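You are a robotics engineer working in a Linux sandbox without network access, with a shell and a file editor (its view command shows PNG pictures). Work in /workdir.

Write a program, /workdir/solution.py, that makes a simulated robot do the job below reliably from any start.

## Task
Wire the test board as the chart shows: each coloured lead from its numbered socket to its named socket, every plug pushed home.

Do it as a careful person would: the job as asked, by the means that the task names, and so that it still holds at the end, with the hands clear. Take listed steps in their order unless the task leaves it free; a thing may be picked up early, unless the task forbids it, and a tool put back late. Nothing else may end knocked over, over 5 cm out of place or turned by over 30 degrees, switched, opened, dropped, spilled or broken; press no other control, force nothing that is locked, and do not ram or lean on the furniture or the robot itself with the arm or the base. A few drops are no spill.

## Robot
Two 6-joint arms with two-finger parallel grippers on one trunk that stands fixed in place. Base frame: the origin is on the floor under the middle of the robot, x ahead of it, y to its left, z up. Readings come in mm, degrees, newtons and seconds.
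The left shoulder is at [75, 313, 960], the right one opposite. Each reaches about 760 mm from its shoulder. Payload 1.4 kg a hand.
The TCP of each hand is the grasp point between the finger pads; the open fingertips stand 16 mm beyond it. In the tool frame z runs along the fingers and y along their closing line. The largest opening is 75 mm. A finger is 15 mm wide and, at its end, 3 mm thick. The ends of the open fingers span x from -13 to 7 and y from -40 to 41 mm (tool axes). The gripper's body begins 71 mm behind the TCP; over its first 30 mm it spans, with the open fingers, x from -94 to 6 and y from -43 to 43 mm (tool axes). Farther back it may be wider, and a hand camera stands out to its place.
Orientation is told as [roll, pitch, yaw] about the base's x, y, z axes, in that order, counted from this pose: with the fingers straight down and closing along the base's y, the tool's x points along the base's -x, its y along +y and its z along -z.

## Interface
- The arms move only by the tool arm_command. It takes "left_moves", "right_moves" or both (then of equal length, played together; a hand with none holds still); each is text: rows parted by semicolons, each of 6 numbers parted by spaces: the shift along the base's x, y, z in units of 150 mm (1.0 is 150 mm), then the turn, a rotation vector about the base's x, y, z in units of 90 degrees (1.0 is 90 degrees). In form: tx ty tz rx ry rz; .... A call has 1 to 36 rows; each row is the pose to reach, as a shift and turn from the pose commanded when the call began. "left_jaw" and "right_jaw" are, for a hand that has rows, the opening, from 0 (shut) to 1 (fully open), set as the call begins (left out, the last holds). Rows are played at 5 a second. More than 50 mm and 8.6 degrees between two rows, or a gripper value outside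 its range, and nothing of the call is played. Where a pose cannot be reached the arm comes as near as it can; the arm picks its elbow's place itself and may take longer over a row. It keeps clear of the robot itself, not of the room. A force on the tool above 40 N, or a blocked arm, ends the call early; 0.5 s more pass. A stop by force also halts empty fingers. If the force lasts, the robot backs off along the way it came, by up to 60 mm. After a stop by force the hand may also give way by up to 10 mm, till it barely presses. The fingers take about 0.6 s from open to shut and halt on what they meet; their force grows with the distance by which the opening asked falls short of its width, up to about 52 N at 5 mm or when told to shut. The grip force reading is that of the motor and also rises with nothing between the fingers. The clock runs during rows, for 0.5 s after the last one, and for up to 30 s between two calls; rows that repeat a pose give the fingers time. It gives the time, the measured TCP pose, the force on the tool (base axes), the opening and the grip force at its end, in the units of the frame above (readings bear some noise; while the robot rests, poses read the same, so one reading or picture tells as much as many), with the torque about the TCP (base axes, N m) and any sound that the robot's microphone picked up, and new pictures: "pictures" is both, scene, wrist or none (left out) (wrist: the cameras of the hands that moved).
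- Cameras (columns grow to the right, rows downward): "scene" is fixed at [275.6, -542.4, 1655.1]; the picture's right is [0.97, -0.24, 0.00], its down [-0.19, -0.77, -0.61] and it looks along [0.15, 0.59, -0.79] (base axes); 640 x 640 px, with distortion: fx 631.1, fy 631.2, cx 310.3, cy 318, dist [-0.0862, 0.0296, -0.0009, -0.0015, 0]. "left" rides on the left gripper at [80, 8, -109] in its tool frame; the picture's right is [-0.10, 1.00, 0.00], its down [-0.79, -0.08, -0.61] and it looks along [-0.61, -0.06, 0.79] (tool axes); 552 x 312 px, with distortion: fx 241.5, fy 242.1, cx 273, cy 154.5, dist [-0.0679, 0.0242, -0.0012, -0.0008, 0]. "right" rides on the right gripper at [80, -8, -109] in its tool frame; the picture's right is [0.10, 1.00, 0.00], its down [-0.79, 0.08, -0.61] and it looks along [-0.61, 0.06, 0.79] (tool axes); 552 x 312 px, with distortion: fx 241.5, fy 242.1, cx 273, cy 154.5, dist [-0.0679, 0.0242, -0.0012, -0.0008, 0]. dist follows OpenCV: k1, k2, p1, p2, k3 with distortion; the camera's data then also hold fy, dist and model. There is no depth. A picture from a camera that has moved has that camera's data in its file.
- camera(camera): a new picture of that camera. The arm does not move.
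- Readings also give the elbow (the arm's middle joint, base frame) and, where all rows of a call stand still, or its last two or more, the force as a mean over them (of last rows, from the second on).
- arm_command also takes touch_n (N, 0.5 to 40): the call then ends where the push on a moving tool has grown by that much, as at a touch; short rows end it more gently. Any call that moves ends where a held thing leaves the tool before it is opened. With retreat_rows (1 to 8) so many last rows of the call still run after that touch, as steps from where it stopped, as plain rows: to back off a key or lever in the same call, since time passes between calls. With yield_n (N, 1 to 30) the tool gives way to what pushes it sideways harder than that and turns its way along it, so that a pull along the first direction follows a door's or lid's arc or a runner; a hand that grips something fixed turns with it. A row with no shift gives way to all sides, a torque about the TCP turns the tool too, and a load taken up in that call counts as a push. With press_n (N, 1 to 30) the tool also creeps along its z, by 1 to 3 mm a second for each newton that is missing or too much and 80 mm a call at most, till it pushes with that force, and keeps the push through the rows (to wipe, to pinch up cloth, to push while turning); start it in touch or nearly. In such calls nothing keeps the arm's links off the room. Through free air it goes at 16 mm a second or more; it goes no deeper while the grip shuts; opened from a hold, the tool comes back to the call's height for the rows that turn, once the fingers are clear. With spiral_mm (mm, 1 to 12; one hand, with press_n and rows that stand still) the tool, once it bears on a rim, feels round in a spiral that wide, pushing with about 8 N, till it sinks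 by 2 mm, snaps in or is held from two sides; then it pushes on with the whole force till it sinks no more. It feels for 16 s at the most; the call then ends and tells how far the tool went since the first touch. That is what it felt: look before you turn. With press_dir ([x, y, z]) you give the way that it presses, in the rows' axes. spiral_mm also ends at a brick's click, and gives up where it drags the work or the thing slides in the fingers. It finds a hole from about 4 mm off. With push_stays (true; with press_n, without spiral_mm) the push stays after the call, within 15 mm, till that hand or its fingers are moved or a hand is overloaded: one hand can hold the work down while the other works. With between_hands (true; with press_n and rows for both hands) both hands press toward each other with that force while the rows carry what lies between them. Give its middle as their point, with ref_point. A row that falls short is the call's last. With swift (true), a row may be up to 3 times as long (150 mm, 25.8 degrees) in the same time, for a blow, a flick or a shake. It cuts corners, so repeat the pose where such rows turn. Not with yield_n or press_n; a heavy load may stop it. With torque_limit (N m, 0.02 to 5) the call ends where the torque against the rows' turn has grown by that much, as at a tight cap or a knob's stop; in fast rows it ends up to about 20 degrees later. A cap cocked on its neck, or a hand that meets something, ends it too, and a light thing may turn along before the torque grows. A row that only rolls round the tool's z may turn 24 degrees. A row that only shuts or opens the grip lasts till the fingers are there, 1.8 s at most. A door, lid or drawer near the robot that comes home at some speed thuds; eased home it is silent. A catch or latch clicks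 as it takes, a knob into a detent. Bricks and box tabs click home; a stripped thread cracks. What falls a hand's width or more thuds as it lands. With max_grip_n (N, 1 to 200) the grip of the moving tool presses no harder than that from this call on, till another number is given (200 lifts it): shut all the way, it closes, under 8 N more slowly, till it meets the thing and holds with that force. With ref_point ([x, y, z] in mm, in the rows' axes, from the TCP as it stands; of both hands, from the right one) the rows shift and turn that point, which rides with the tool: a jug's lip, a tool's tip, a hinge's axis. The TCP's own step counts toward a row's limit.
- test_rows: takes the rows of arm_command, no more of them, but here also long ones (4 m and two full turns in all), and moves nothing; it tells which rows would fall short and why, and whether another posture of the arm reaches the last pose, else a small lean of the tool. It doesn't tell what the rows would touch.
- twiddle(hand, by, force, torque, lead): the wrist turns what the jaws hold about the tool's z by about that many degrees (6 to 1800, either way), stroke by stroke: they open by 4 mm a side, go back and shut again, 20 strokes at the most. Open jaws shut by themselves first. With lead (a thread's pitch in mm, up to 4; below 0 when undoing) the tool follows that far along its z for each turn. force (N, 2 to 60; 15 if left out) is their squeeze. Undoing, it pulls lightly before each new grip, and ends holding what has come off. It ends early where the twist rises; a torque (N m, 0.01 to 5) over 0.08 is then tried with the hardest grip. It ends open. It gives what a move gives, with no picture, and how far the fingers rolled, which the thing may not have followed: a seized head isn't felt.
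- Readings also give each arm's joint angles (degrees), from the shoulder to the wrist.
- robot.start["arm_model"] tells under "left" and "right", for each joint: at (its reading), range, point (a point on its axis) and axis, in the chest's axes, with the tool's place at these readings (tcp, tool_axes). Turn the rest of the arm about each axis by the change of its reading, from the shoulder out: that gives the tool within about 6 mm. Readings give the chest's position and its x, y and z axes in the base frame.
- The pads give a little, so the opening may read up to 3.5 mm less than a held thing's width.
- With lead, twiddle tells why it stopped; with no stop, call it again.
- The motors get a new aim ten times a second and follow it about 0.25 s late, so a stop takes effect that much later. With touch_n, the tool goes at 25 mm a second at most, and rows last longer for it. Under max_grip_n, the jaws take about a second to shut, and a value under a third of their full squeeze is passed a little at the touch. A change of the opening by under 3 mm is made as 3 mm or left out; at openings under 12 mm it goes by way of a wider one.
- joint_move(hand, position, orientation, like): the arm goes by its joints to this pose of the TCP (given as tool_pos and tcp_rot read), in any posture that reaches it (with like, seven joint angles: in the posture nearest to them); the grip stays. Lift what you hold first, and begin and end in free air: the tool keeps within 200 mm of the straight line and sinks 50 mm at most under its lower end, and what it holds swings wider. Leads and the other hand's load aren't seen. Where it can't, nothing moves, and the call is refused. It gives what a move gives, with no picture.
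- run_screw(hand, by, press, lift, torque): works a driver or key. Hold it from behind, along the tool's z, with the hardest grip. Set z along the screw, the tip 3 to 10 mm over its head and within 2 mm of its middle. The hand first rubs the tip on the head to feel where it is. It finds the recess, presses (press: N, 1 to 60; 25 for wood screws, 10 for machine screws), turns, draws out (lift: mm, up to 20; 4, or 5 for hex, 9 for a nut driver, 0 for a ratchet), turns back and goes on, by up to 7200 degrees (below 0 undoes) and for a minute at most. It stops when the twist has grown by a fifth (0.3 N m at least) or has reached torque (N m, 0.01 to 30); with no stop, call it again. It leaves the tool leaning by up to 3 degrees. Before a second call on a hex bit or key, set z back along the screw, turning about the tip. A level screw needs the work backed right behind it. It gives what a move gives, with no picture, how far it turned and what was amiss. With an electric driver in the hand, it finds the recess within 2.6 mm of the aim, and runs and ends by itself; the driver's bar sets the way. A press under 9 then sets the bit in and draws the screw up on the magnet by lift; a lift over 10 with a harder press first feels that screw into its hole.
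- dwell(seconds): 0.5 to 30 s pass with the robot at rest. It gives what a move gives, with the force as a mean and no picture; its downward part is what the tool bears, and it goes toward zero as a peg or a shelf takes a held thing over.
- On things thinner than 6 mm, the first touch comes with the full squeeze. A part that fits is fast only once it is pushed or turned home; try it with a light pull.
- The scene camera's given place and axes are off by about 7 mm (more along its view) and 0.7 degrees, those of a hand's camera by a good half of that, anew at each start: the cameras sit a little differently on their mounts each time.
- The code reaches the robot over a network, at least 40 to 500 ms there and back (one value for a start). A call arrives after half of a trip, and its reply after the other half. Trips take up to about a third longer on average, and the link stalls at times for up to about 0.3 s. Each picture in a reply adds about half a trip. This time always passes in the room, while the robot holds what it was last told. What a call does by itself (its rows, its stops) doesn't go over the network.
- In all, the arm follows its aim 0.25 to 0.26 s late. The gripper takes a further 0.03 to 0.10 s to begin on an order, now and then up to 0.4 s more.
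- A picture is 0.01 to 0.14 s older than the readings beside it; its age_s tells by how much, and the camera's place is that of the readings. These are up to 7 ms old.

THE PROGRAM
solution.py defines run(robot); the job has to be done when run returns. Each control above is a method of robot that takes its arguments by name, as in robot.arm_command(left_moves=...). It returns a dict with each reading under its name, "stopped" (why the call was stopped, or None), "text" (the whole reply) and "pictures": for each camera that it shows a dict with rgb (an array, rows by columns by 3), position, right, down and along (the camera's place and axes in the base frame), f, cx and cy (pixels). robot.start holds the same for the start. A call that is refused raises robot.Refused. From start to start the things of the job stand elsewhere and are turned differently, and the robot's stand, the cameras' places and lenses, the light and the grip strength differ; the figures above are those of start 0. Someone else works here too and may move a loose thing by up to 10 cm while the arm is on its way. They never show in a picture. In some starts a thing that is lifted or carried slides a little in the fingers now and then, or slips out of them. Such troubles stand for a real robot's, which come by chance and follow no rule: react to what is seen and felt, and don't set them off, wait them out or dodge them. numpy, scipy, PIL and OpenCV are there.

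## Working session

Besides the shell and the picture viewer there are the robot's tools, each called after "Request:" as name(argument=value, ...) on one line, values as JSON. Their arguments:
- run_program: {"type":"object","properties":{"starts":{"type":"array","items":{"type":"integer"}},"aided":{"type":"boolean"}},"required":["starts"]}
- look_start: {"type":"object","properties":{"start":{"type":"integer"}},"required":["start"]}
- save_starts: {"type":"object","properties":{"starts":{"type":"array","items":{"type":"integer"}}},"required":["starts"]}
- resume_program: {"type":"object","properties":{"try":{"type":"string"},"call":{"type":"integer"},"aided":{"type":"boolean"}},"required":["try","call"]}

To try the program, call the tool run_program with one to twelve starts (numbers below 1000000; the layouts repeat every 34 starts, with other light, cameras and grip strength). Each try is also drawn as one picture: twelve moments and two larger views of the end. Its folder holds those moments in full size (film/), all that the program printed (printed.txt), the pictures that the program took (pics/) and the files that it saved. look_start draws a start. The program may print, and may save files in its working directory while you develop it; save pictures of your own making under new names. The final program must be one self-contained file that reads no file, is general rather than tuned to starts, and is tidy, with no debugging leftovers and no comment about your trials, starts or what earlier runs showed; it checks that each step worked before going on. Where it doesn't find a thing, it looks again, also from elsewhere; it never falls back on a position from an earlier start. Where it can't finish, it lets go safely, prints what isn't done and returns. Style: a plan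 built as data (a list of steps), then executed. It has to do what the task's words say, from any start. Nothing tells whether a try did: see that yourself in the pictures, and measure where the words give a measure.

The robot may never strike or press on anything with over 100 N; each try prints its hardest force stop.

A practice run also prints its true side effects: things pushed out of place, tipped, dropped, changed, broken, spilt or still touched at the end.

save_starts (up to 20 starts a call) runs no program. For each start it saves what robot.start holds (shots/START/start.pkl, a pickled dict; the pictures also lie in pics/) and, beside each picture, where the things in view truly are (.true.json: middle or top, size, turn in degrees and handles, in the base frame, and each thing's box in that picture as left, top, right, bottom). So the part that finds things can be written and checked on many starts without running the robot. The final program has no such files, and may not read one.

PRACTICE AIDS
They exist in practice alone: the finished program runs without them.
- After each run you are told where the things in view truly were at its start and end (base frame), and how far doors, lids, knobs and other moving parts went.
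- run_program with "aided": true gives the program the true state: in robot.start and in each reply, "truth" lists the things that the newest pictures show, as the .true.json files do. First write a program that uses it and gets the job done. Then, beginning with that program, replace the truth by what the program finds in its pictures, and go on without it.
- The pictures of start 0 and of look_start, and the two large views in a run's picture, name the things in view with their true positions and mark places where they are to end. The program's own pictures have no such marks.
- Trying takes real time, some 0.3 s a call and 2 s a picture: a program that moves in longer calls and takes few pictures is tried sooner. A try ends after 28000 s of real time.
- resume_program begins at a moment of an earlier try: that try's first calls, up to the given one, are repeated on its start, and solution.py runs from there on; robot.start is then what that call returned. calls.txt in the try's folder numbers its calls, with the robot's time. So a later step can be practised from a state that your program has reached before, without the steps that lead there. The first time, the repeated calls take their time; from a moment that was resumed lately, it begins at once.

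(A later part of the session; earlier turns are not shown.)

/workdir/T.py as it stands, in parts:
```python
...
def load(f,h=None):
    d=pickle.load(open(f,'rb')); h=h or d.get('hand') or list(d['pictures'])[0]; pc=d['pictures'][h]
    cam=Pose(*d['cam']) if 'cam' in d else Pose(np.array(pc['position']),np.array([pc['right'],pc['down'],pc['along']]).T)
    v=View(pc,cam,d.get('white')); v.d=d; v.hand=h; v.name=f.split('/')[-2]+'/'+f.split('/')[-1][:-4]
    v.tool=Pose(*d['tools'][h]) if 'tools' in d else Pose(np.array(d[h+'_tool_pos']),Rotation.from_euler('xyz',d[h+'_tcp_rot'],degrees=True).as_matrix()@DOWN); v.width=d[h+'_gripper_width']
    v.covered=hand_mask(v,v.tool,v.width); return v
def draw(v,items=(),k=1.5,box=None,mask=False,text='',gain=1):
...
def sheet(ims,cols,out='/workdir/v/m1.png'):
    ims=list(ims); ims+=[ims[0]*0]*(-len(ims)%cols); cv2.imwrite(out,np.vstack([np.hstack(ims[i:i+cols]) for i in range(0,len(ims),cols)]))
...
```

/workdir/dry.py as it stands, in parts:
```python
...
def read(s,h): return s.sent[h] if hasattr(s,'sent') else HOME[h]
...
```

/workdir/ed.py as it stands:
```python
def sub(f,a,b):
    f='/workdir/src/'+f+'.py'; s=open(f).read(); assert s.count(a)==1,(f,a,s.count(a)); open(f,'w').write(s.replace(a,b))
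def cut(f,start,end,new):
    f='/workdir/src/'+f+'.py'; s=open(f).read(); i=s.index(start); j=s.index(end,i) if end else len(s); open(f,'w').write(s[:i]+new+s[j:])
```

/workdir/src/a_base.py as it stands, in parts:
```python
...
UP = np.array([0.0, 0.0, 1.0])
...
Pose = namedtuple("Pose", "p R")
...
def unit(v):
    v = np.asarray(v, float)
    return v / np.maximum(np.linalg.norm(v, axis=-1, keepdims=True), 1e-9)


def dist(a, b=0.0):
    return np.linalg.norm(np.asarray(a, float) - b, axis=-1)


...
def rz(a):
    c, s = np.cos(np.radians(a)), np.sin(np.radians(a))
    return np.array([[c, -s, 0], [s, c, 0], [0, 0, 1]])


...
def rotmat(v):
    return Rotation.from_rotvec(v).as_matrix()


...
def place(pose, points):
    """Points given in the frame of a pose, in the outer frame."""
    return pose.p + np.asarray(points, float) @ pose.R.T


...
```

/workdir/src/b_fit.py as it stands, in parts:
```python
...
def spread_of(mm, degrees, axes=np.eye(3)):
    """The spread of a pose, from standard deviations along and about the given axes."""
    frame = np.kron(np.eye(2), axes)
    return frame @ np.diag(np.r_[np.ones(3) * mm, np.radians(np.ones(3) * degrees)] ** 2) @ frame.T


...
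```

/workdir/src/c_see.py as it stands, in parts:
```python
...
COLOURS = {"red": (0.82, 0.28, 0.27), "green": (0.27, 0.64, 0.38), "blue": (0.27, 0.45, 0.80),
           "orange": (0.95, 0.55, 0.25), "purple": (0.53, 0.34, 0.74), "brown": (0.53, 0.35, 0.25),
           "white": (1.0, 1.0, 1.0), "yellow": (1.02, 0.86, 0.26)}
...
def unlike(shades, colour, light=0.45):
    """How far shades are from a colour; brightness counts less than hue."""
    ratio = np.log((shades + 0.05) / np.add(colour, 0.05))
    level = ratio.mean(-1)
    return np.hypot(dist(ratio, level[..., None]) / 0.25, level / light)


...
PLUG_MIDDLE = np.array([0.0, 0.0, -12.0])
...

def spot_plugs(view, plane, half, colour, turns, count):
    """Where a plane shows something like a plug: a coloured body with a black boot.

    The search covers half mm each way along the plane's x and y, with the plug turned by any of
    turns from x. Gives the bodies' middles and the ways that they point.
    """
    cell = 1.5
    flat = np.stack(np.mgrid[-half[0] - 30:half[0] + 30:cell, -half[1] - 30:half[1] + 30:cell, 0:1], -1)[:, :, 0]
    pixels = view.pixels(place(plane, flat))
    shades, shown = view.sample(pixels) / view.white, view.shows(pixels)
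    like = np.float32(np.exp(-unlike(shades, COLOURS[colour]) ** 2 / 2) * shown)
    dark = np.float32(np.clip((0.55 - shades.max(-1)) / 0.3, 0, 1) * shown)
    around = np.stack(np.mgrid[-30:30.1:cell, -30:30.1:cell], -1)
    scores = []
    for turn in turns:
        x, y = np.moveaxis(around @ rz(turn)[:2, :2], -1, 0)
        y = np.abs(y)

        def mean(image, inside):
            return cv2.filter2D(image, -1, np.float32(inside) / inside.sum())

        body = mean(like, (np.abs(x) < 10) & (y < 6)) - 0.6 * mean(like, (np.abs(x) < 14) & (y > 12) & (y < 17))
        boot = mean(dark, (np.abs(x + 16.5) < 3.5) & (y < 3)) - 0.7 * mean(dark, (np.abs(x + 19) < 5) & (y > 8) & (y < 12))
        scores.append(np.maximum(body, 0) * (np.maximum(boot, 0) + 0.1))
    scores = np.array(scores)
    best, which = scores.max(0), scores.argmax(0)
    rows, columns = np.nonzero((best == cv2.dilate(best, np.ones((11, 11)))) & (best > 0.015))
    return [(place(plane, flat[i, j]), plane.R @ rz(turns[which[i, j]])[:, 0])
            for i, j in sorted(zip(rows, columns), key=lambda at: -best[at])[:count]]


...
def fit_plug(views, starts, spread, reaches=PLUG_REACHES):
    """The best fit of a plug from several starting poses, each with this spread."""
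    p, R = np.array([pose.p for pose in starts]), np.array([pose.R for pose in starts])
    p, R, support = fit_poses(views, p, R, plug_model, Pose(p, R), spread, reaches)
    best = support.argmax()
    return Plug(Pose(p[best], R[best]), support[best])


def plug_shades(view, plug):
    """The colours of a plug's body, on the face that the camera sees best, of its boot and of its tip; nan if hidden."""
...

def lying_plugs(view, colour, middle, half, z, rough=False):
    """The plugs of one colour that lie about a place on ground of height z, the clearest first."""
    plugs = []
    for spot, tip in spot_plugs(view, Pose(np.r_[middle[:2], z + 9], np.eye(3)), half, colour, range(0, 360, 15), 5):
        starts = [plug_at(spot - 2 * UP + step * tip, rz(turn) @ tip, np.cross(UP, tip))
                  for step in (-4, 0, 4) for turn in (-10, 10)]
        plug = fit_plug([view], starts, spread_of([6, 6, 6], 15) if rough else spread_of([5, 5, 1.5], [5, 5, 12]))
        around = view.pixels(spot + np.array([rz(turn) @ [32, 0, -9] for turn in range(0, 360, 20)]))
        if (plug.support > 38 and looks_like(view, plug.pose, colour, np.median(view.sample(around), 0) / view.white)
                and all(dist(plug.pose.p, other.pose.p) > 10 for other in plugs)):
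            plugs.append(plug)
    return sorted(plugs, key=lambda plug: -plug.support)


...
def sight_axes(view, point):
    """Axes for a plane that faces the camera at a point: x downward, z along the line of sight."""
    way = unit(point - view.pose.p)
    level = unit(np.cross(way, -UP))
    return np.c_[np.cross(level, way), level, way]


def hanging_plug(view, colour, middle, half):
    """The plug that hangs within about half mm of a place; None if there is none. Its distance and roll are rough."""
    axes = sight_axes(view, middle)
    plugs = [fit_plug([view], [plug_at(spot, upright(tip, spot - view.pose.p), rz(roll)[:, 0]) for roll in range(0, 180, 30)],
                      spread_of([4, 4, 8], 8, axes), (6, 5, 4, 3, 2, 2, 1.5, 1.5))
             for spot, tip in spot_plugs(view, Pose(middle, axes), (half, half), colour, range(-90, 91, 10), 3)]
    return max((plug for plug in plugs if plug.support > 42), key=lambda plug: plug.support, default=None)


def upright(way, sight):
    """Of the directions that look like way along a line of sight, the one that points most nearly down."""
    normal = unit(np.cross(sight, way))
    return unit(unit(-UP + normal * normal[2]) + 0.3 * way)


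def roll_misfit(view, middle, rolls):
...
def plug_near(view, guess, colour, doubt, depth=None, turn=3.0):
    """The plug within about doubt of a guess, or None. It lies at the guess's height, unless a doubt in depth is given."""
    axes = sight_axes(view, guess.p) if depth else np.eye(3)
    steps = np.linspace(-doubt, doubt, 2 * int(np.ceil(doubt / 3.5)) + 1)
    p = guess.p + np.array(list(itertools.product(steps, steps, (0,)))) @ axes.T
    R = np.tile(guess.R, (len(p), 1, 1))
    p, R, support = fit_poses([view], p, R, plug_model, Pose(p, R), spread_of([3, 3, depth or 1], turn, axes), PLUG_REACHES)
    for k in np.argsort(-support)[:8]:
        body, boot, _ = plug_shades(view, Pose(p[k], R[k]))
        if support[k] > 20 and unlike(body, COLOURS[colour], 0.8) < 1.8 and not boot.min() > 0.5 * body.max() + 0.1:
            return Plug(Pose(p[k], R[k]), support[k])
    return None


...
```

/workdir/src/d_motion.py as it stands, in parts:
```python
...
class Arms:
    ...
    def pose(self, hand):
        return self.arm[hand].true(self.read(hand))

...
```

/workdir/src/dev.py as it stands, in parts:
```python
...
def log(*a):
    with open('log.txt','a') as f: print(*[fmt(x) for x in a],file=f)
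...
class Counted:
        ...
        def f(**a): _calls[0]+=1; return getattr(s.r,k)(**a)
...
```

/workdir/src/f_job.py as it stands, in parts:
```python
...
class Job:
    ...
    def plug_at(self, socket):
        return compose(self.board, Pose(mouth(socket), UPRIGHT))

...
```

View /workdir/v/m1.png

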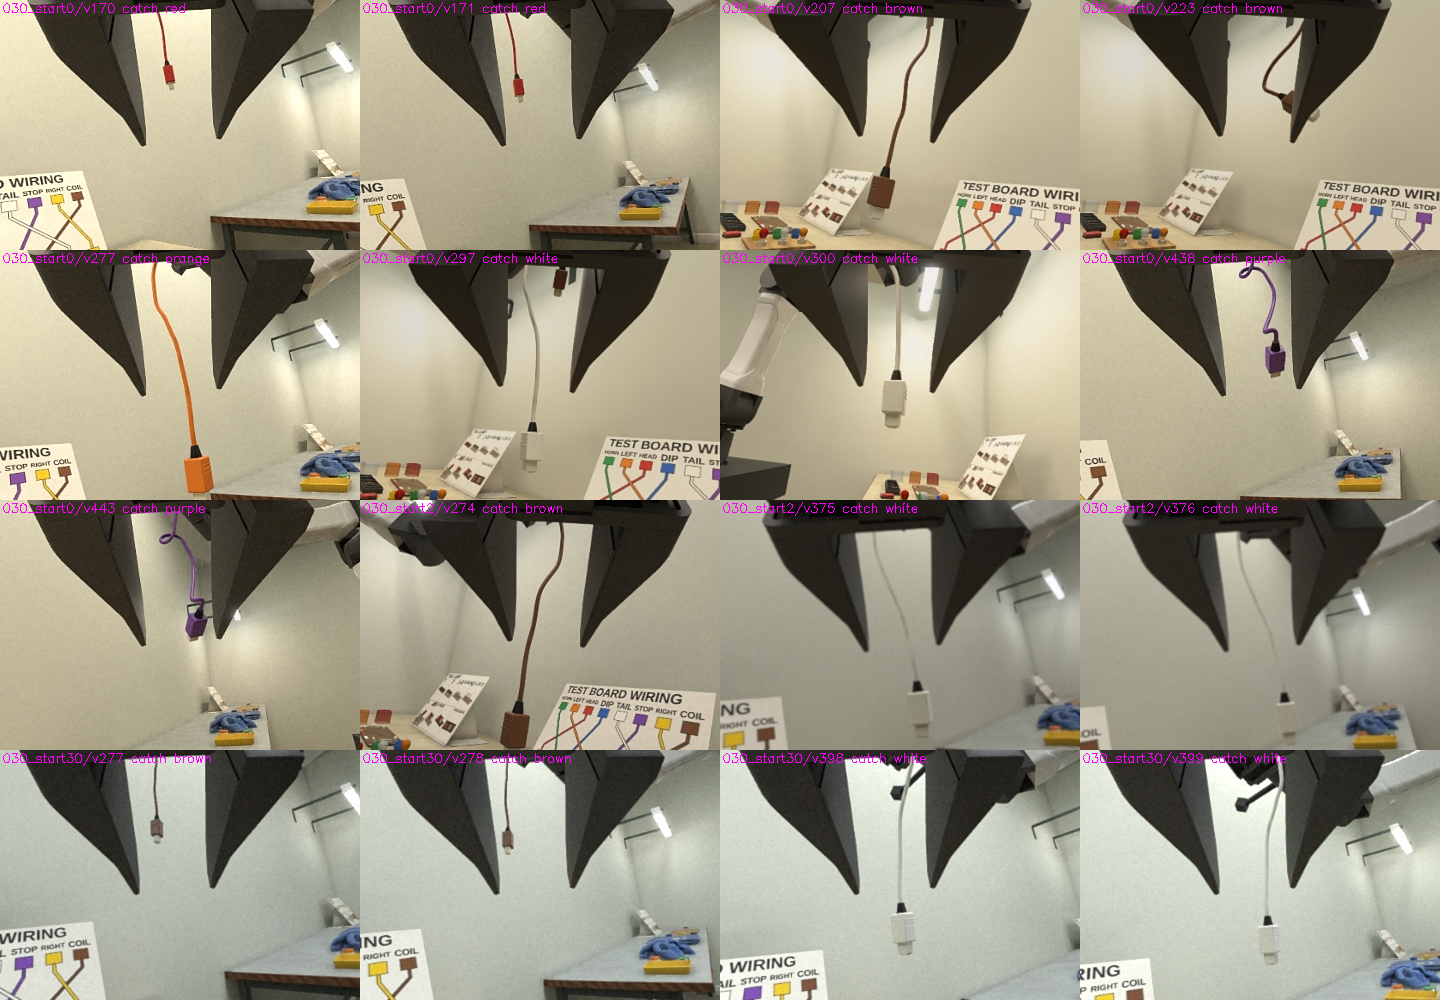

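```bash
cd /workdir && cp -r src bak/src_030 && cat > hang_test.py <<'EOF'
exec(open('T.py').read())
import re
items=[]
for run in ('030_start0','030_start2','030_start30','030_start4'):
    for l in open(f'runs/{run}/log.txt'):
        if l.startswith('KEEP'): col=l.split()[2]
        if l.startswith('  look'): n=int(l.split()[2])
        if l.startswith('hanging_plug'):
            vs=[np.array(eval(x)) for x in re.findall(r'\[.*?\]',l)]
            items.append((run,n,col,vs[0],vs[1] if len(vs)>1 else None))
rng=np.random.default_rng(0)
sel=[it for it in items if it[4] is None]+[it for it in items if it[4] is not None and it[2]=='white'][::3]+[it for it in items if it[4] is not None and it[2]!='white'][::14]
def run_all(f,part=slice(None)):
    out=[]
    for run,n,col,mid,old in sel[part]:
        v=load(f'runs/{run}/v{n:03d}.pkl'); t=time.process_time(); r=f(v,col,mid); out.append((run,n,col,old,r,time.process_time()-t,v))
    return out
def show(out,cols=6,k=.66):
    sheet([draw(v,[(plug_model,r.pose)] if r else [],k=k,box=(96,20,456,312),text='') for run,n,col,old,r,t,v in out],cols)
EOF
cat > t1.py <<'EOF'
exec(open('hang_test.py').read())
print(len(sel))
def hp(view,colour,middle,half=90):
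    axes=sight_axes(view,middle); plugs=[]
    for scale in (0.75,1.0,1.35):
        plane=Pose(view.pose.p+scale*(middle-view.pose.p),axes)
        for spot,tip in spot_plugs(view,plane,(half*scale,)*2,colour,range(-60,61,15),2):
            plugs.append(fit_plug([view],[plug_at(spot,upright(tip,spot-view.pose.p),rz(roll)[:,0]) for roll in range(0,180,45)],spread_of([4,4,20],8,sight_axes(view,spot)),(6,5,4,3,2,2,1.5,1.5)))
    return max(plugs,key=lambda p:p.support,default=None)
out=run_all(hp)
pickle.dump([(a,b,c,d,r and (tuple(r.pose),r.support),t) for a,b,c,d,r,t,v in out],open('v/h1.pkl','wb'))
print(np.mean([o[5] for o in out]))
for o in out:
    if o[3] is not None and (not o[4] or dist(place(o[4].pose,PLUG_MIDDLE),o[3])>15): print('DIFF',o[:3],o[4] and (o[4].support,dist(place(o[4].pose,PLUG_MIDDLE),o[3])))
print([(o[2][:2],int(o[4].support) if o[4] else None) for o in out if o[3] is None])
print(sorted(int(o[4].support) for o in out if o[3] is not None and o[4]))
low=[o for o in out if o[3] is None and (not o[4] or o[4].support<50)]
print(len(low)); show(low[:30])
EOF
time python3 t1.py
```

```text
144
0.34806431352083333
DIFF ('030_start0', 326, 'white') (np.float64(44.11860478373014), np.float64(52.587430994521824))
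DIFF ('030_start0', 333, 'white') (np.float64(23.67016902676989), np.float64(81.0365683252117))
DIFF ('030_start0', 337, 'white') (np.float64(43.361266990086236), np.float64(16.962441859778103))
DIFF ('030_start0', 346, 'white') (np.float64(55.72735347382837), np.float64(18.177848594481137))
DIFF ('030_start0', 350, 'white') (np.float64(57.76825961511203), np.float64(74.0348111307249))
DIFF ('030_start0', 362, 'white') (np.float64(14.0199516689489), np.float64(102.25208769325327))
DIFF ('030_start0', 367, 'white') (np.float64(50.02260328055117), np.float64(138.10510452773048))
DIFF ('030_start0', 173, 'red') (np.float64(91.97933883365293), np.float64(83.73710964149429))
DIFF ('030_start0', 440, 'purple') (np.float64(55.04023083084001), np.float64(17.45953457323099))
DIFF ('030_start4', 397, 'brown') (np.float64(61.90798317491523), np.float64(54.0839727499258))
[('re', 116), ('re', 90), ('re', 42), ('re', 83), ('re', 95), ('re', 41), ('br', 95), ('br', 41), ('br', 39), ('br', 28), ('br', 46), ('br', 58), ('br', 23), ('or', 90), ('wh', 48), ('wh', 9), ('wh', 7), ('wh', 11), ('wh', 9), ('wh', 9), ('wh', 36), ('wh', 46), ('wh', 59), ('wh', 16), ('wh', 11), ('wh', 14), ('wh', 20), ('wh', 35), ('wh', 30), ('wh', 41), ('wh', 58), ('wh', 13), ('wh', 25), ('wh', 17), ('wh', 34), ('wh', 18), ('wh', 33), ('wh', 9), ('wh', 26), ('wh', 46), ('pu', 45), ('pu', 51), ('pu', 50), ('br', 89), ('wh', 12), ('wh', 20), ('wh', 16), ('wh', 10), ('wh', 19), ('wh', 20), ('wh', 41), ('wh', 43), ('wh', 43), ('br', 94), ('br', 93), ('br', 38), ('wh', 12), ('wh', 20), ('wh', 14), ('wh', 12), ('wh', 23), ('wh', 24), ('gr', 88), ('gr', 10), ('gr', 22), ('gr', 37), ('gr', 84), ('br', 71), ('br', 33), ('br', 34), ('wh', 2), ('wh', 23), ('wh', 21), ('wh', 23), ('wh', 27), ('wh', 17), ('bl', 100), ('bl',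 79), ('bl', 42)]
[14, 23, 43, 44, 50, 55, 55, 57, 57, 61, 61, 62, 62, 64, 65, 66, 66, 68, 68, 71, 72, 78, 79, 81, 81, 81, 82, 83, 84, 87, 89, 89, 89, 90, 90, 90, 91, 91, 91, 92, 92, 93, 93, 93, 93, 94, 94, 95, 95, 95, 95, 97, 97, 97, 97, 98, 100, 101, 101, 101, 101, 102, 107, 112, 114]
60
real	0m51.786s
user	0m50.330s
sys	0m1.188s
```

View /workdir/v/m1.png

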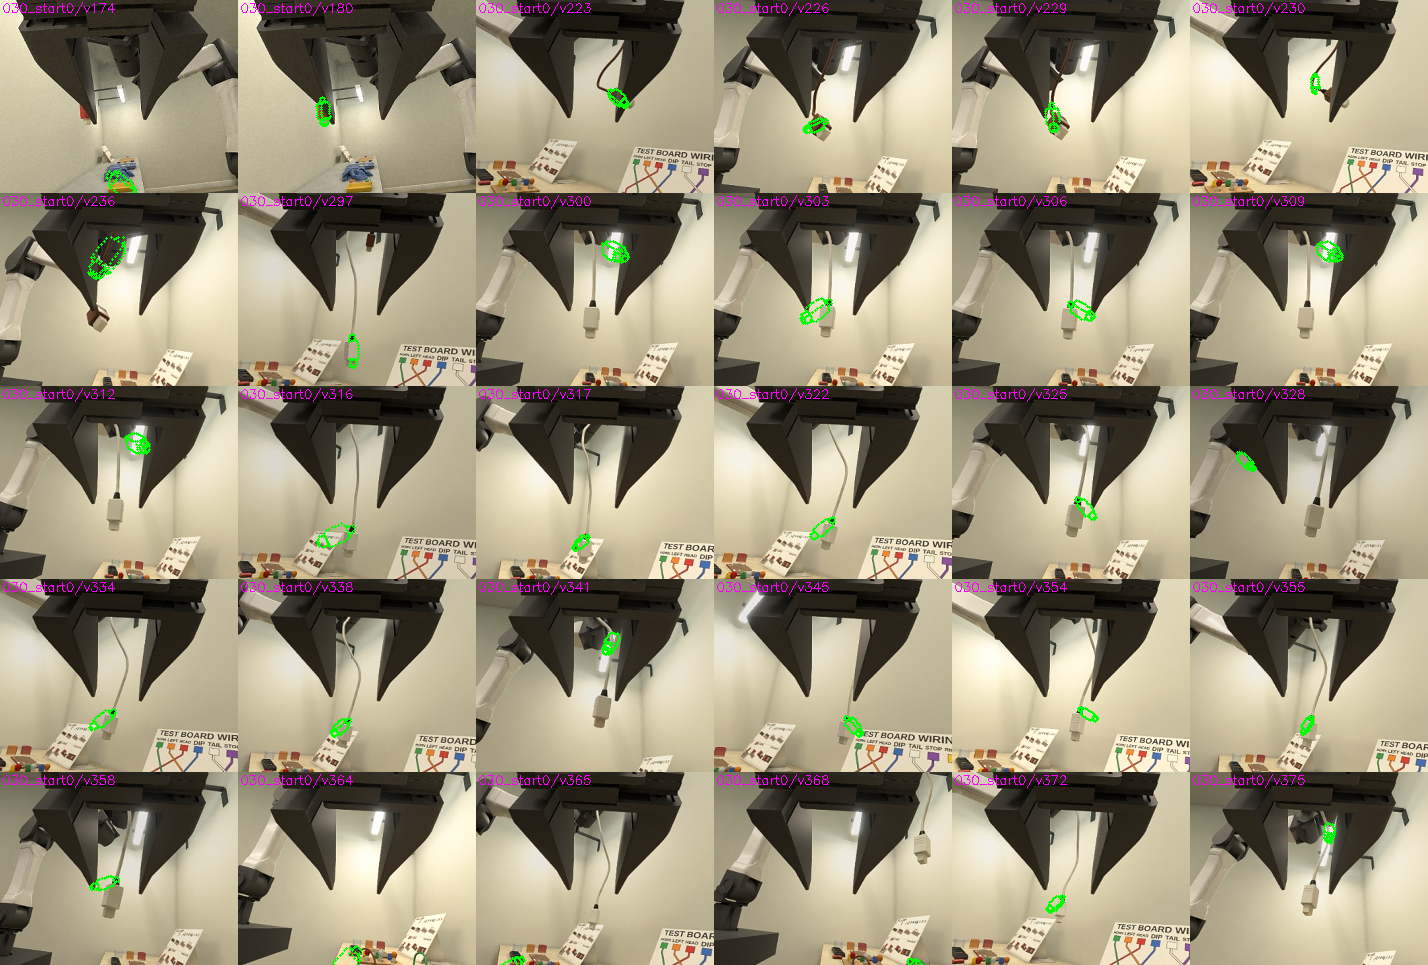

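```bash
cd /workdir && python3 - <<'EOF'
from ed import *
sub('c_see','def spot_plugs(view, plane, half, colour, turns, count):','def spot_plugs(view, plane, half, colour, turns, count, light=0.45):')
sub('c_see','unlike(shades, COLOURS[colour]) ** 2 / 2) * shown)','unlike(shades, COLOURS[colour], light) ** 2 / 2) * shown)')
sub('c_see','''def lying_plugs(''','''def might_be(view, plug, colour):
    """Whether what shows of a plug at this pose has about the right hue and a dark boot, in any light."""
    body, boot, _ = plug_shades(view, plug)
    seen, wanted = (np.divide(shade, np.mean(shade) + 0.01) - 1 for shade in (body, COLOURS[colour]))
    seen, wanted = seen - seen.mean(), wanted - wanted.mean()
    hue = dist(seen) < 0.3 if colour == "white" else unit(seen) @ unit(wanted) > 0.88 and dist(seen) > 0.3 * dist(wanted)
    return hue and not boot.min() > 0.6 * body.max() + 0.1


def lying_plugs(''')
cut('c_see','def hanging_plug(','def upright(','''def hanging_plug(view, colour, middle, half):
    """The plug that hangs within about half mm of a place; None if there is none. Its distance and roll are rough."""
    axes, plugs = sight_axes(view, middle), []
    for scale in (1.0, 0.75, 1.35)[:1 if half < 30 else 3]:
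        plane = Pose(view.pose.p + scale * (middle - view.pose.p), axes)
        for spot, tip in spot_plugs(view, plane, (half * scale, half * scale), colour, range(-75, 76, 15), 3, 0.9):
            boot, sight = spot - 16.5 * tip, unit(spot - view.pose.p)
            ways = [upright(tip, sight)] + [rotmat(turn * sight) @ -UP for turn in (0, 0.3, -0.3)]
            starts = [plug_at(boot + 16.5 * way, way, rz(roll)[:, 0]) for way in ways for roll in (0, 60, 120)]
            plugs.append(fit_plug([view], starts, spread_of([4, 4, 20], 9, sight_axes(view, spot)), (6, 5, 4, 3, 2, 2, 1.5, 1.5)))
    return max((plug for plug in plugs if plug.support > 36 and might_be(view, plug.pose, colour)),
               key=lambda plug: plug.support, default=None)


''')
sub('c_see','''        body, boot, _ = plug_shades(view, Pose(p[k], R[k]))
        if support[k] > 20 and unlike(body, COLOURS[colour], 0.8) < 1.8 and not boot.min() > 0.5 * body.max() + 0.1:''','''        if support[k] > 20 and might_be(view, Pose(p[k], R[k]), colour):''')
EOF
cat > t1.py <<'EOF'
exec(open('hang_test.py').read())
out=run_all(lambda v,c,m:hanging_plug(v,c,m,90))
print(np.mean([o[5] for o in out]))
print([(o[2][:2],int(o[4].support) if o[4] else None) for o in out if o[3] is None])
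low=[o for o in out if (not o[4] or o[4].support<52)]
print(len(low)); show(low[:36])
EOF
time python3 t1.py
```

```text
0.6640246586805557
[('re', 92), ('re', 81), ('re', None), ('re', 103), ('re', 83), ('re', None), ('br', 96), ('br', 46), ('br', 40), ('br', 36), ('br', 50), ('br', 49), ('br', None), ('or', 90), ('wh', 65), ('wh', None), ('wh', None), ('wh', None), ('wh', None), ('wh', None), ('wh', 76), ('wh', 102), ('wh', 99), ('wh', 75), ('wh', 87), ('wh', None), ('wh', 72), ('wh', 92), ('wh', 45), ('wh', 57), ('wh', 61), ('wh', 76), ('wh', 74), ('wh', None), ('wh', None), ('wh', 61), ('wh', None), ('wh', 63), ('wh', None), ('wh', 36), ('pu', 56), ('pu', 55), ('pu', 52), ('br', 89), ('wh', 44), ('wh', None), ('wh', 46), ('wh', 43), ('wh', None), ('wh', 46), ('wh', 39), ('wh', None), ('wh', None), ('br', 98), ('br', 95), ('br', 41), ('wh', 75), ('wh', 70), ('wh', 66), ('wh', 73), ('wh', 68), ('wh', 71), ('gr', 94), ('gr', None), ('gr', None), ('gr', None), ('gr', 74), ('br', 72), ('br', 37), ('br', 39), ('wh', None), ('wh', 45), ('wh', 57), ('wh', None), ('wh', 46), ('wh', 54), ('bl', 104), ('bl', 78), ('bl', 51)]
40
real	1m37.070s
user	1m35.865s
sys	0m1.075s
```

View /workdir/v/m1.png

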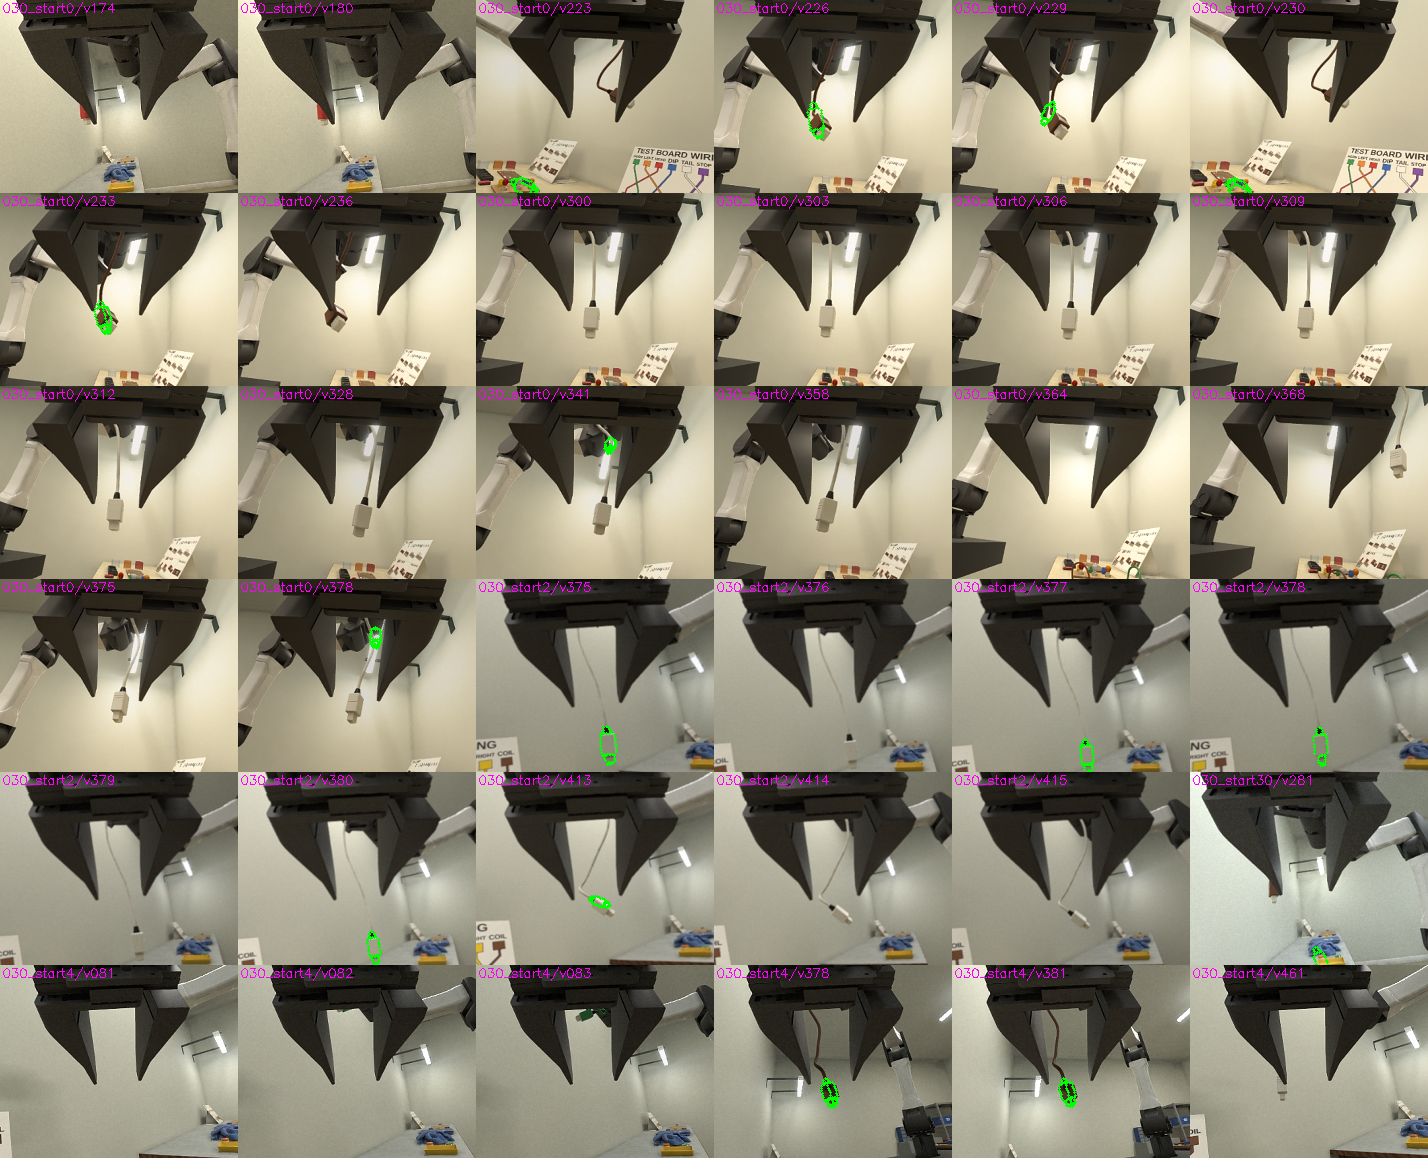

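```bash
cd /workdir && python3 - <<'EOF'
from ed import *
sub('c_see','def spot_plugs(view, plane, half, colour, turns, count, light=0.45):','def spot_plugs(view, plane, half, colour, turns, count, shaded=False):')
sub('c_see','unlike(shades, COLOURS[colour], light) ** 2 / 2) * shown)','unlike(shades, COLOURS[colour], 0.9 if shaded else 0.45) ** 2 / 2) * shown)')
sub('c_see','''        scores.append(np.maximum(body, 0) * (np.maximum(boot, 0) + 0.1))''','''        if shaded and colour == "white":
            body = 1 - mean(dark, (x > -10) & (x < 20) & (y < 12)) - mean(np.float32(~shown), (np.abs(x + 17) < 8) & (y < 8))
        scores.append(np.maximum(body, 0) * (np.maximum(boot, 0) + 0.1))''')
sub('c_see','range(-75, 76, 15), 3, 0.9):','range(-75, 76, 15), 3, True):')
sub('c_see','''            ways = [upright(tip, sight)] + [rotmat(turn * sight) @ -UP for turn in (0, 0.3, -0.3)]
''','''            ways = [upright(tip, sight), unit(tip + 0.7 * sight), unit(tip - sight)]
            ways += [rotmat(turn * sight) @ -UP for turn in (0, 0.3, -0.3)]
''')
sub('c_see','starts = [plug_at(boot + 16.5 * way, way, rz(roll)[:, 0]) for way in ways for roll in (0, 60, 120)]','''starts = [plug_at(boot + 16.5 * way, way, rotmat(roll * way) @ np.cross(way, sight)) for way in ways for roll in (0.3, 1.3, 2.3)]''')
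EOF
sed -i 's/hanging_plug(v,c,m,90))/hanging_plug(v,c,m,90),slice(0,110))/' t1.py; time python3 t1.py
```

```text
0.8470158695363634
[('re', 97), ('re', 92), ('re', None), ('re', 87), ('re', 97), ('re', None), ('br', 96), ('br', 55), ('br', 40), ('br', 49), ('br', 57), ('br', 43), ('br', 44), ('or', 88), ('wh', 65), ('wh', 39), ('wh', 85), ('wh', 86), ('wh', 90), ('wh', 39), ('wh', 75), ('wh', 100), ('wh', 100), ('wh', 77), ('wh', 96), ('wh', 89), ('wh', 74), ('wh', 83), ('wh', 91), ('wh', 57), ('wh', 63), ('wh', 76), ('wh', 78), ('wh', 79), ('wh', 48), ('wh', 67), ('wh', 38), ('wh', 64), ('wh', 47), ('wh', 45), ('pu', 87), ('pu', 103), ('pu', 98), ('br', 86), ('wh', 48), ('wh', None), ('wh', 48), ('wh', 42), ('wh', 36), ('wh', 50), ('wh', 61), ('wh', 60), ('wh', 56), ('br', 98), ('br', 94), ('br', 43), ('wh', 68), ('wh', 72), ('wh', 68), ('wh', 73), ('wh', 69), ('wh', 70), ('gr', 100), ('gr', None), ('gr', None), ('gr', None), ('gr', 81), ('br', 72), ('br', 85), ('br', 90), ('wh', None), ('wh', 45), ('wh', 55), ('wh', None), ('wh', 64), ('wh', 54), ('bl', 104), ('bl', 78), ('bl', 54)]
25
real	1m34.085s
user	1m33.517s
sys	0m0.715s
```

View /workdir/v/m1.png

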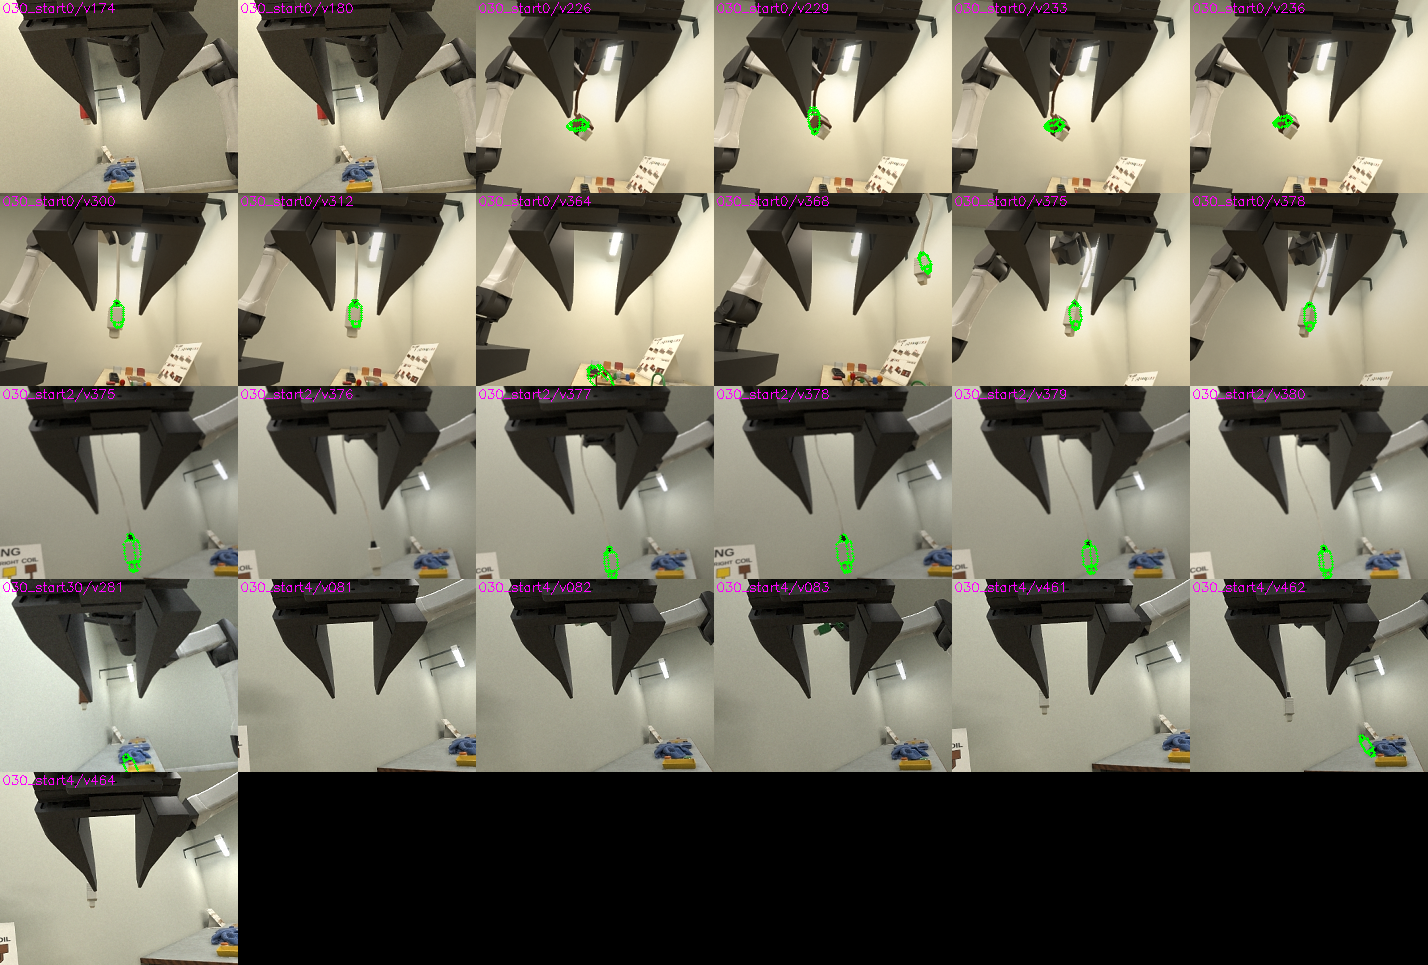

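```bash
cd /workdir && ./S 030_start2 700 | head -12; ./S 030_start4 500 | head -12
```

```text
green(l): pick@44 give@62 catc@75 plug@89 take@109 plug@122
yellow(r): pick@141 give@158 catc@172 plug@187 take@208 plug@221
red(l): pick@244 catc@261!catch<the hanging pl> catc@360!catch<the hanging pl> pick@457 catc@474!catch<the hanging pl> pick@565 catc@581!catch<the hanging pl> pick@678 catc@696!catch<the hanging pl> pick@804 catc@821 plug@845!plug_in<its plug did n> plug@952!push_home.move<a move was sto> pick@1022 catc@1040!catch<the hanging pl> catc@1142 plug@1171!push_home.move<a move was sto>
brown(r): pick@1223!grip_lying<its plug was m> pick@1242 give@1260 catc@1273 plug@1305 take@1363 plug@1377!check_grips<the plug has s> pull@1394 give@1414!hand_over<the plug was n> give@1424!hand_over<the plug was n> pick@1442!grip_lying<it is not wher> pick@1456!grip_lying<it is not wher> pick@1470 give@1487 catc@1501 plug@1571!push_home.move<a move was sto> catc@1616!catch.move<a move was sto> plug@1631!travel<an arm was sto>
orange(l): pick@1645!grip_lying<it is not wher> pick@1658!grip_lying<it is not wher> pick@1671!grip_lying<it is not wher> pick@1684!grip_lying<it is not wher> pick@1697!grip_lying<it is not wher> pick@1710!grip_lying<it is not wher> pick@1723!grip_lying<it is not wher> pick@1736!grip_lying<it is not wher> pick@1749!grip_lying<it is not wher>
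white(l): pick@1762 give@1779 catc@1791!find_hanging<the hanging pl> catc@1801!find_hanging<the hanging pl> pick@1822!reach_in.move<a move was sto> pick@1838!grip_lying<it is not wher> pick@1852!grip_lying.move<a move was sto> pick@1865!reach_in.move<a move was sto> pick@1881!grip_lying<it is not wher> pick@1895!grip_lying<it is not wher> pick@1909 catc@1954!find_hanging<the hanging pl>
blue(l): pick@1971!grip_lying<it is not wher> pick@1985!grip_lying<it is not wher> pick@1999!grip_lying<it is not wher> pick@2013!grip_lying<it is not wher> pick@2027 catc@2045 plug@2060!plug_in<its plug did n> plug@2136!push_home.move<a move was sto> pick@2194 catc@2239 plug@2254!push_home.move<a move was sto> pick@2317!grip_lying<its plug was m> pick@2335!grip_lying<its plug was m>
purple(l): pick@2353!grip_lying<it is not wher> pick@2365!grip_lying<it is not wher> pick@2377 give@2395 catc@2409 plug@2424 take@2476 plug@2490
call(2): end@20:22:16END [('red', 0), ('green', 2), ('blue', 0), ('orange', 0), ('purple', 2), ('brown', 0), ('white', 0), ('yellow', 2)] t 4564.7 20:22:18

green(l): pick@44 give@60 catc@74 plug@87 take@105 plug@117!plug_in.move<a move was sto> plug@121!travel<an arm was sto> pull@131 give@149 catc@163!best<no pose with r> catc@177!best<no pose with r> pick@195 catc@276!find_hanging<the hanging pl> pick@293 catc@311!best<no pose with r> pick@329!grip_lying<it is not wher> pick@342!grip_lying<it is not wher> pick@355!grip_lying<its plug was m>
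yellow(l): pick@373!reach_in.move<a move was sto> pick@389!reach_in.move<a move was sto> pick@405!reach_in.move<a move was sto> pick@421!reach_in.move<a move was sto> pick@437 catc@455 plug@482!plug_in<its plug did n> plug@565!push_home.move<a move was sto> pick@636!grip_lying<its plug was m> pick@681 catc@702 plug@717 take@736!travel<a pose is out> take@744!best<no pose with r>
red(l): pick@754 catc@770 plug@825!push_home.move<a move was sto> plug@896!plug_in.move<a move was sto> pick@909 catc@926!catch<the hanging pl> catc@1024!catch<the hanging pl> pick@1127 catc@1145!catch<the hanging pl> pick@1248 catc@1292!catch<the hanging pl> pick@1398!grip_lying<it is not wher> pick@1413 catc@1458 plug@1472!push_home.move<a move was sto> plug@1526!travel<an arm was sto>
brown(l): pick@1539 catc@1557 plug@1604!watch<the plug is no> plug@1639!watch<the plug is no> pick@1652 catc@1670!travel<a pose is out> catc@1679!travel<a pose is out> pick@1697 catc@1715!find_hanging<the hanging pl> pick@1760!grip_lying<it is not wher> pick@1773!grip_lying<it is not wher> pick@1786 catc@1804!best<no pose with r> catc@1816!best<no pose with r>
orange(l): pick@1832 give@1851 catc@1865!travel<a pose is out> catc@1874!travel<a pose is out> pick@1892 catc@1937!best<no pose with r> pick@1953!grip_lying<it is not wher> pick@1964 catc@1985!best<no pose with r> catc@1994!best<no pose with r> pick@2010!grip_lying<it is not wher> pick@2023 catc@2041!best<no pose with r> catc@2050!best<no pose with r>
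white(l): pick@2066 give@2084 catc@2100!find_hanging<the hanging pl> catc@2110!find_hanging<the hanging pl> pick@2129!grip_lying<its plug was m> pick@2146!grip_lying<its plug was m> pick@2164!grip_lying<it is not wher> pick@2178!grip_lying<its plug was m> pick@2197!grip_lying<its plug was m> pick@2217!grip_lying<its plug was m> pick@2237!grip_lying<its plug was m>
blue(l): pick@2257 catc@2274!catch<the hanging pl> catc@2375!catch<the hanging pl> pick@2479 catc@2497!find_hanging<the hanging pl> pick@2523 catc@2541!catch<the hanging pl> pick@2654!grip_lying<its plug was m> pick@2673!grip_lying<it is not wher> pick@2714!grip_lying<it is not wher> pick@2753!grip_lying<it is not wher> pick@2764!grip_lying<it is not wher>
purple(l): pick@2775 give@2792 catc@2804 plug@2819 take@2835 plug@2847!plug_in.move<a move was sto> plug@2851!plug_in.move<a move was sto> pull@2861 give@2879 catc@2893!best<no pose with r> catc@2902!best<no pose with r> pick@2920!grip_lying<it is not wher> pick@2993!grip_lying<it is not wher> pick@3006!grip_lying<it is not wher> pick@3019!find_lying<it was not fou> pick@3083!grip_lying<it is not wher>
call(3): end@21:06:01END [('red', 0), ('green', 0), ('blue', 0), ('orange', 0), ('purple', 0), ('brown', 0), ('white', 0), ('yellow', 1)] t 7791.2 21:06:02
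```

```bash
cd /workdir && ./K 030_start2 122 28 'mv|tip_from|held' 150 | sed -E 's/\[[-0-9. ]+\] err/err/'; echo; ./K 030_start2 221 22 'mv|tip_from|held' 150| sed -E 's/\[[-0-9. ]+\] err/err/'
```

```text
mv l [369.7 171.9 856.3] err [0.8 -0.3 0.1] F [-0.98 1.83 1.18] w 15.4
mv l [368.7 171.7 826.3] err [-0.1 -0.5 0.1] F [0.16 0.14 2.01] w 15.4
held_plug 30.1 [12.2 0.4 23.3] slant 50.95 lean 1.23 centre [379 172.2 813.5]
mv l [364.3 172 814.4] err [0.6 -0.1 -1.1] F [0.1 0.6 2.01] w 15.4
mv l [362.4 171.3 815.1] err [-0.1 -0.3 -0.4] F [2.71 -1.25 0.1] w 15.4
mv l [360 172.6 810.9] err [2.8 -1.5 4.2] F [-2.2 0.4 6.2] w 15.4
tip_from [-6.6 1.4 -0.6]
mv l [361.5 172.7 811] err [3 -0.9 4.4] F [-4.5 2.7 8.6] w 15.4
tip_from [-5.1 1.5 -0.5]
mv l [363.1 171.8 810.1] err [3.2 -1 3.5] F [-2.6 1 2.3] w 15.4
tip_from [-3.4 0.6 -1.3]
mv l [363.5 172.2 809.8] err [2.4 -0.4 3.2] F [-3.4 2.6 3.3] w 15.4
tip_from [-3.1 0.9 -1.6]
mv l [364 172.2 808.7] err [1.6 -0 2] F [-4.9 1.7 4.2] w 15.4
tip_from [-2.7 1 -2.8]
mv l [362.3 171.1 805.9] err [14.7 -7.6 12.7] F [2.55 -0.82 5.86] w 15.4
mv l [361.5 170.8 805.1] err [18.1 -9.7 16.9] F [1 -0.11 8.63] w 15.4
mv l [360.4 170.9 802.9] err [22.7 -11.8 20.4] F [-0.18 0.7 10.84] w 15.4
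mv l [360.7 172.1 799.9] err [28.5 -13 22.7] F [0.95 -1.4 10.61] w 15.4
mv l [360.3 172.1 797.6] err [33.3 -15.1 25.5] F [-2.39 0.57 17.59] w 15.4  [heard: snap]
mv l [364.2 172.7 801.3] err [4.8 -1.3 3.5] F [-4 -1.3 3] w 15.4
mv l [359.9 174.1 798.8] err [0.5 0.1 1.1] F [-0.88 0.8 -0.25] w 28.2
mv l [322.4 172.2 831.3] err [23.6 0.6 -18.6] F [2.4 -1.5 -1.7] w 28.2  ["left hand out of reach approached as far as the arm can: row 4

tip_from [-3.9 -1.9 -1.3]
mv r [369 -79.1 806.4] err [2.9 -1.7 3.1] F [-5.6 -3.1 6] w 15.4
tip_from [-2 -1 -1.3]
mv r [369.7 -78.6 806.7] err [2.3 -1.7 3.5] F [-4.5 -2.2 6.1] w 15.4
tip_from [-1.3 -0.5 -0.9]
mv r [371.6 -77.6 806.4] err [2.9 -1 3.2] F [-2.1 -2.6 0.8] w 15.4
tip_from [0.6 0.7 -1.2]
mv r [372 -77.6 805.8] err [2.1 -0.6 2.6] F [-3.5 -2.2 3.1] w 15.4
tip_from [0.8 0.7 -1.9]
mv r [372.1 -77.7 805.3] err [0.9 -0.4 2.1] F [-3.8 -1.2 4.4] w 15.4
tip_from [0.9 0.6 -2.4]
mv r [372.5 -78.1 805.2] err [0 -0.5 2] F [-7.2 -2.3 6.6] w 15.4
tip_from [1.2 0.1 -2.5]
mv r [372.9 -78.3 804.9] err [-0.9 -0.7 1.8] F [-8.9 -2.7 8.3] w 15.4
tip_from [1.5 -0.1 -2.8]
mv r [370.8 -78.1 802.5] err [11.9 8.4 12] F [1.26 0.7 6.24] w 15.4
mv r [370.8 -78.9 800.4] err [16.9 10.5 15.6] F [-0.99 -0.25 11.43] w 15.4
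mv r [370.1 -79.7 798.7] err [21.9 13 19.6] F [-1.43 -0.12 14.81] w 15.4
mv r [369.1 -79.6 795.6] err [26.7 16.6 22] F [2.39 0.84 10.12] w 15.4  [heard: snap]
mv r [371.3 -77.7 797.9] err [2.3 2.8 3.7] F [-2.4 -1.8 2.5] w 15.4
mv r [369.5 -78.6 796.9] err [0.6 1.9 2.6] F [-0.53 -0.93 2] w 28.2
mv r [322.7 -79.6 833.6] err [13.6 1.3 -13.8] F [2.1 1.4 -2.8] w 28.2  ["right hand out of reach approached as far as the arm can: ro
```

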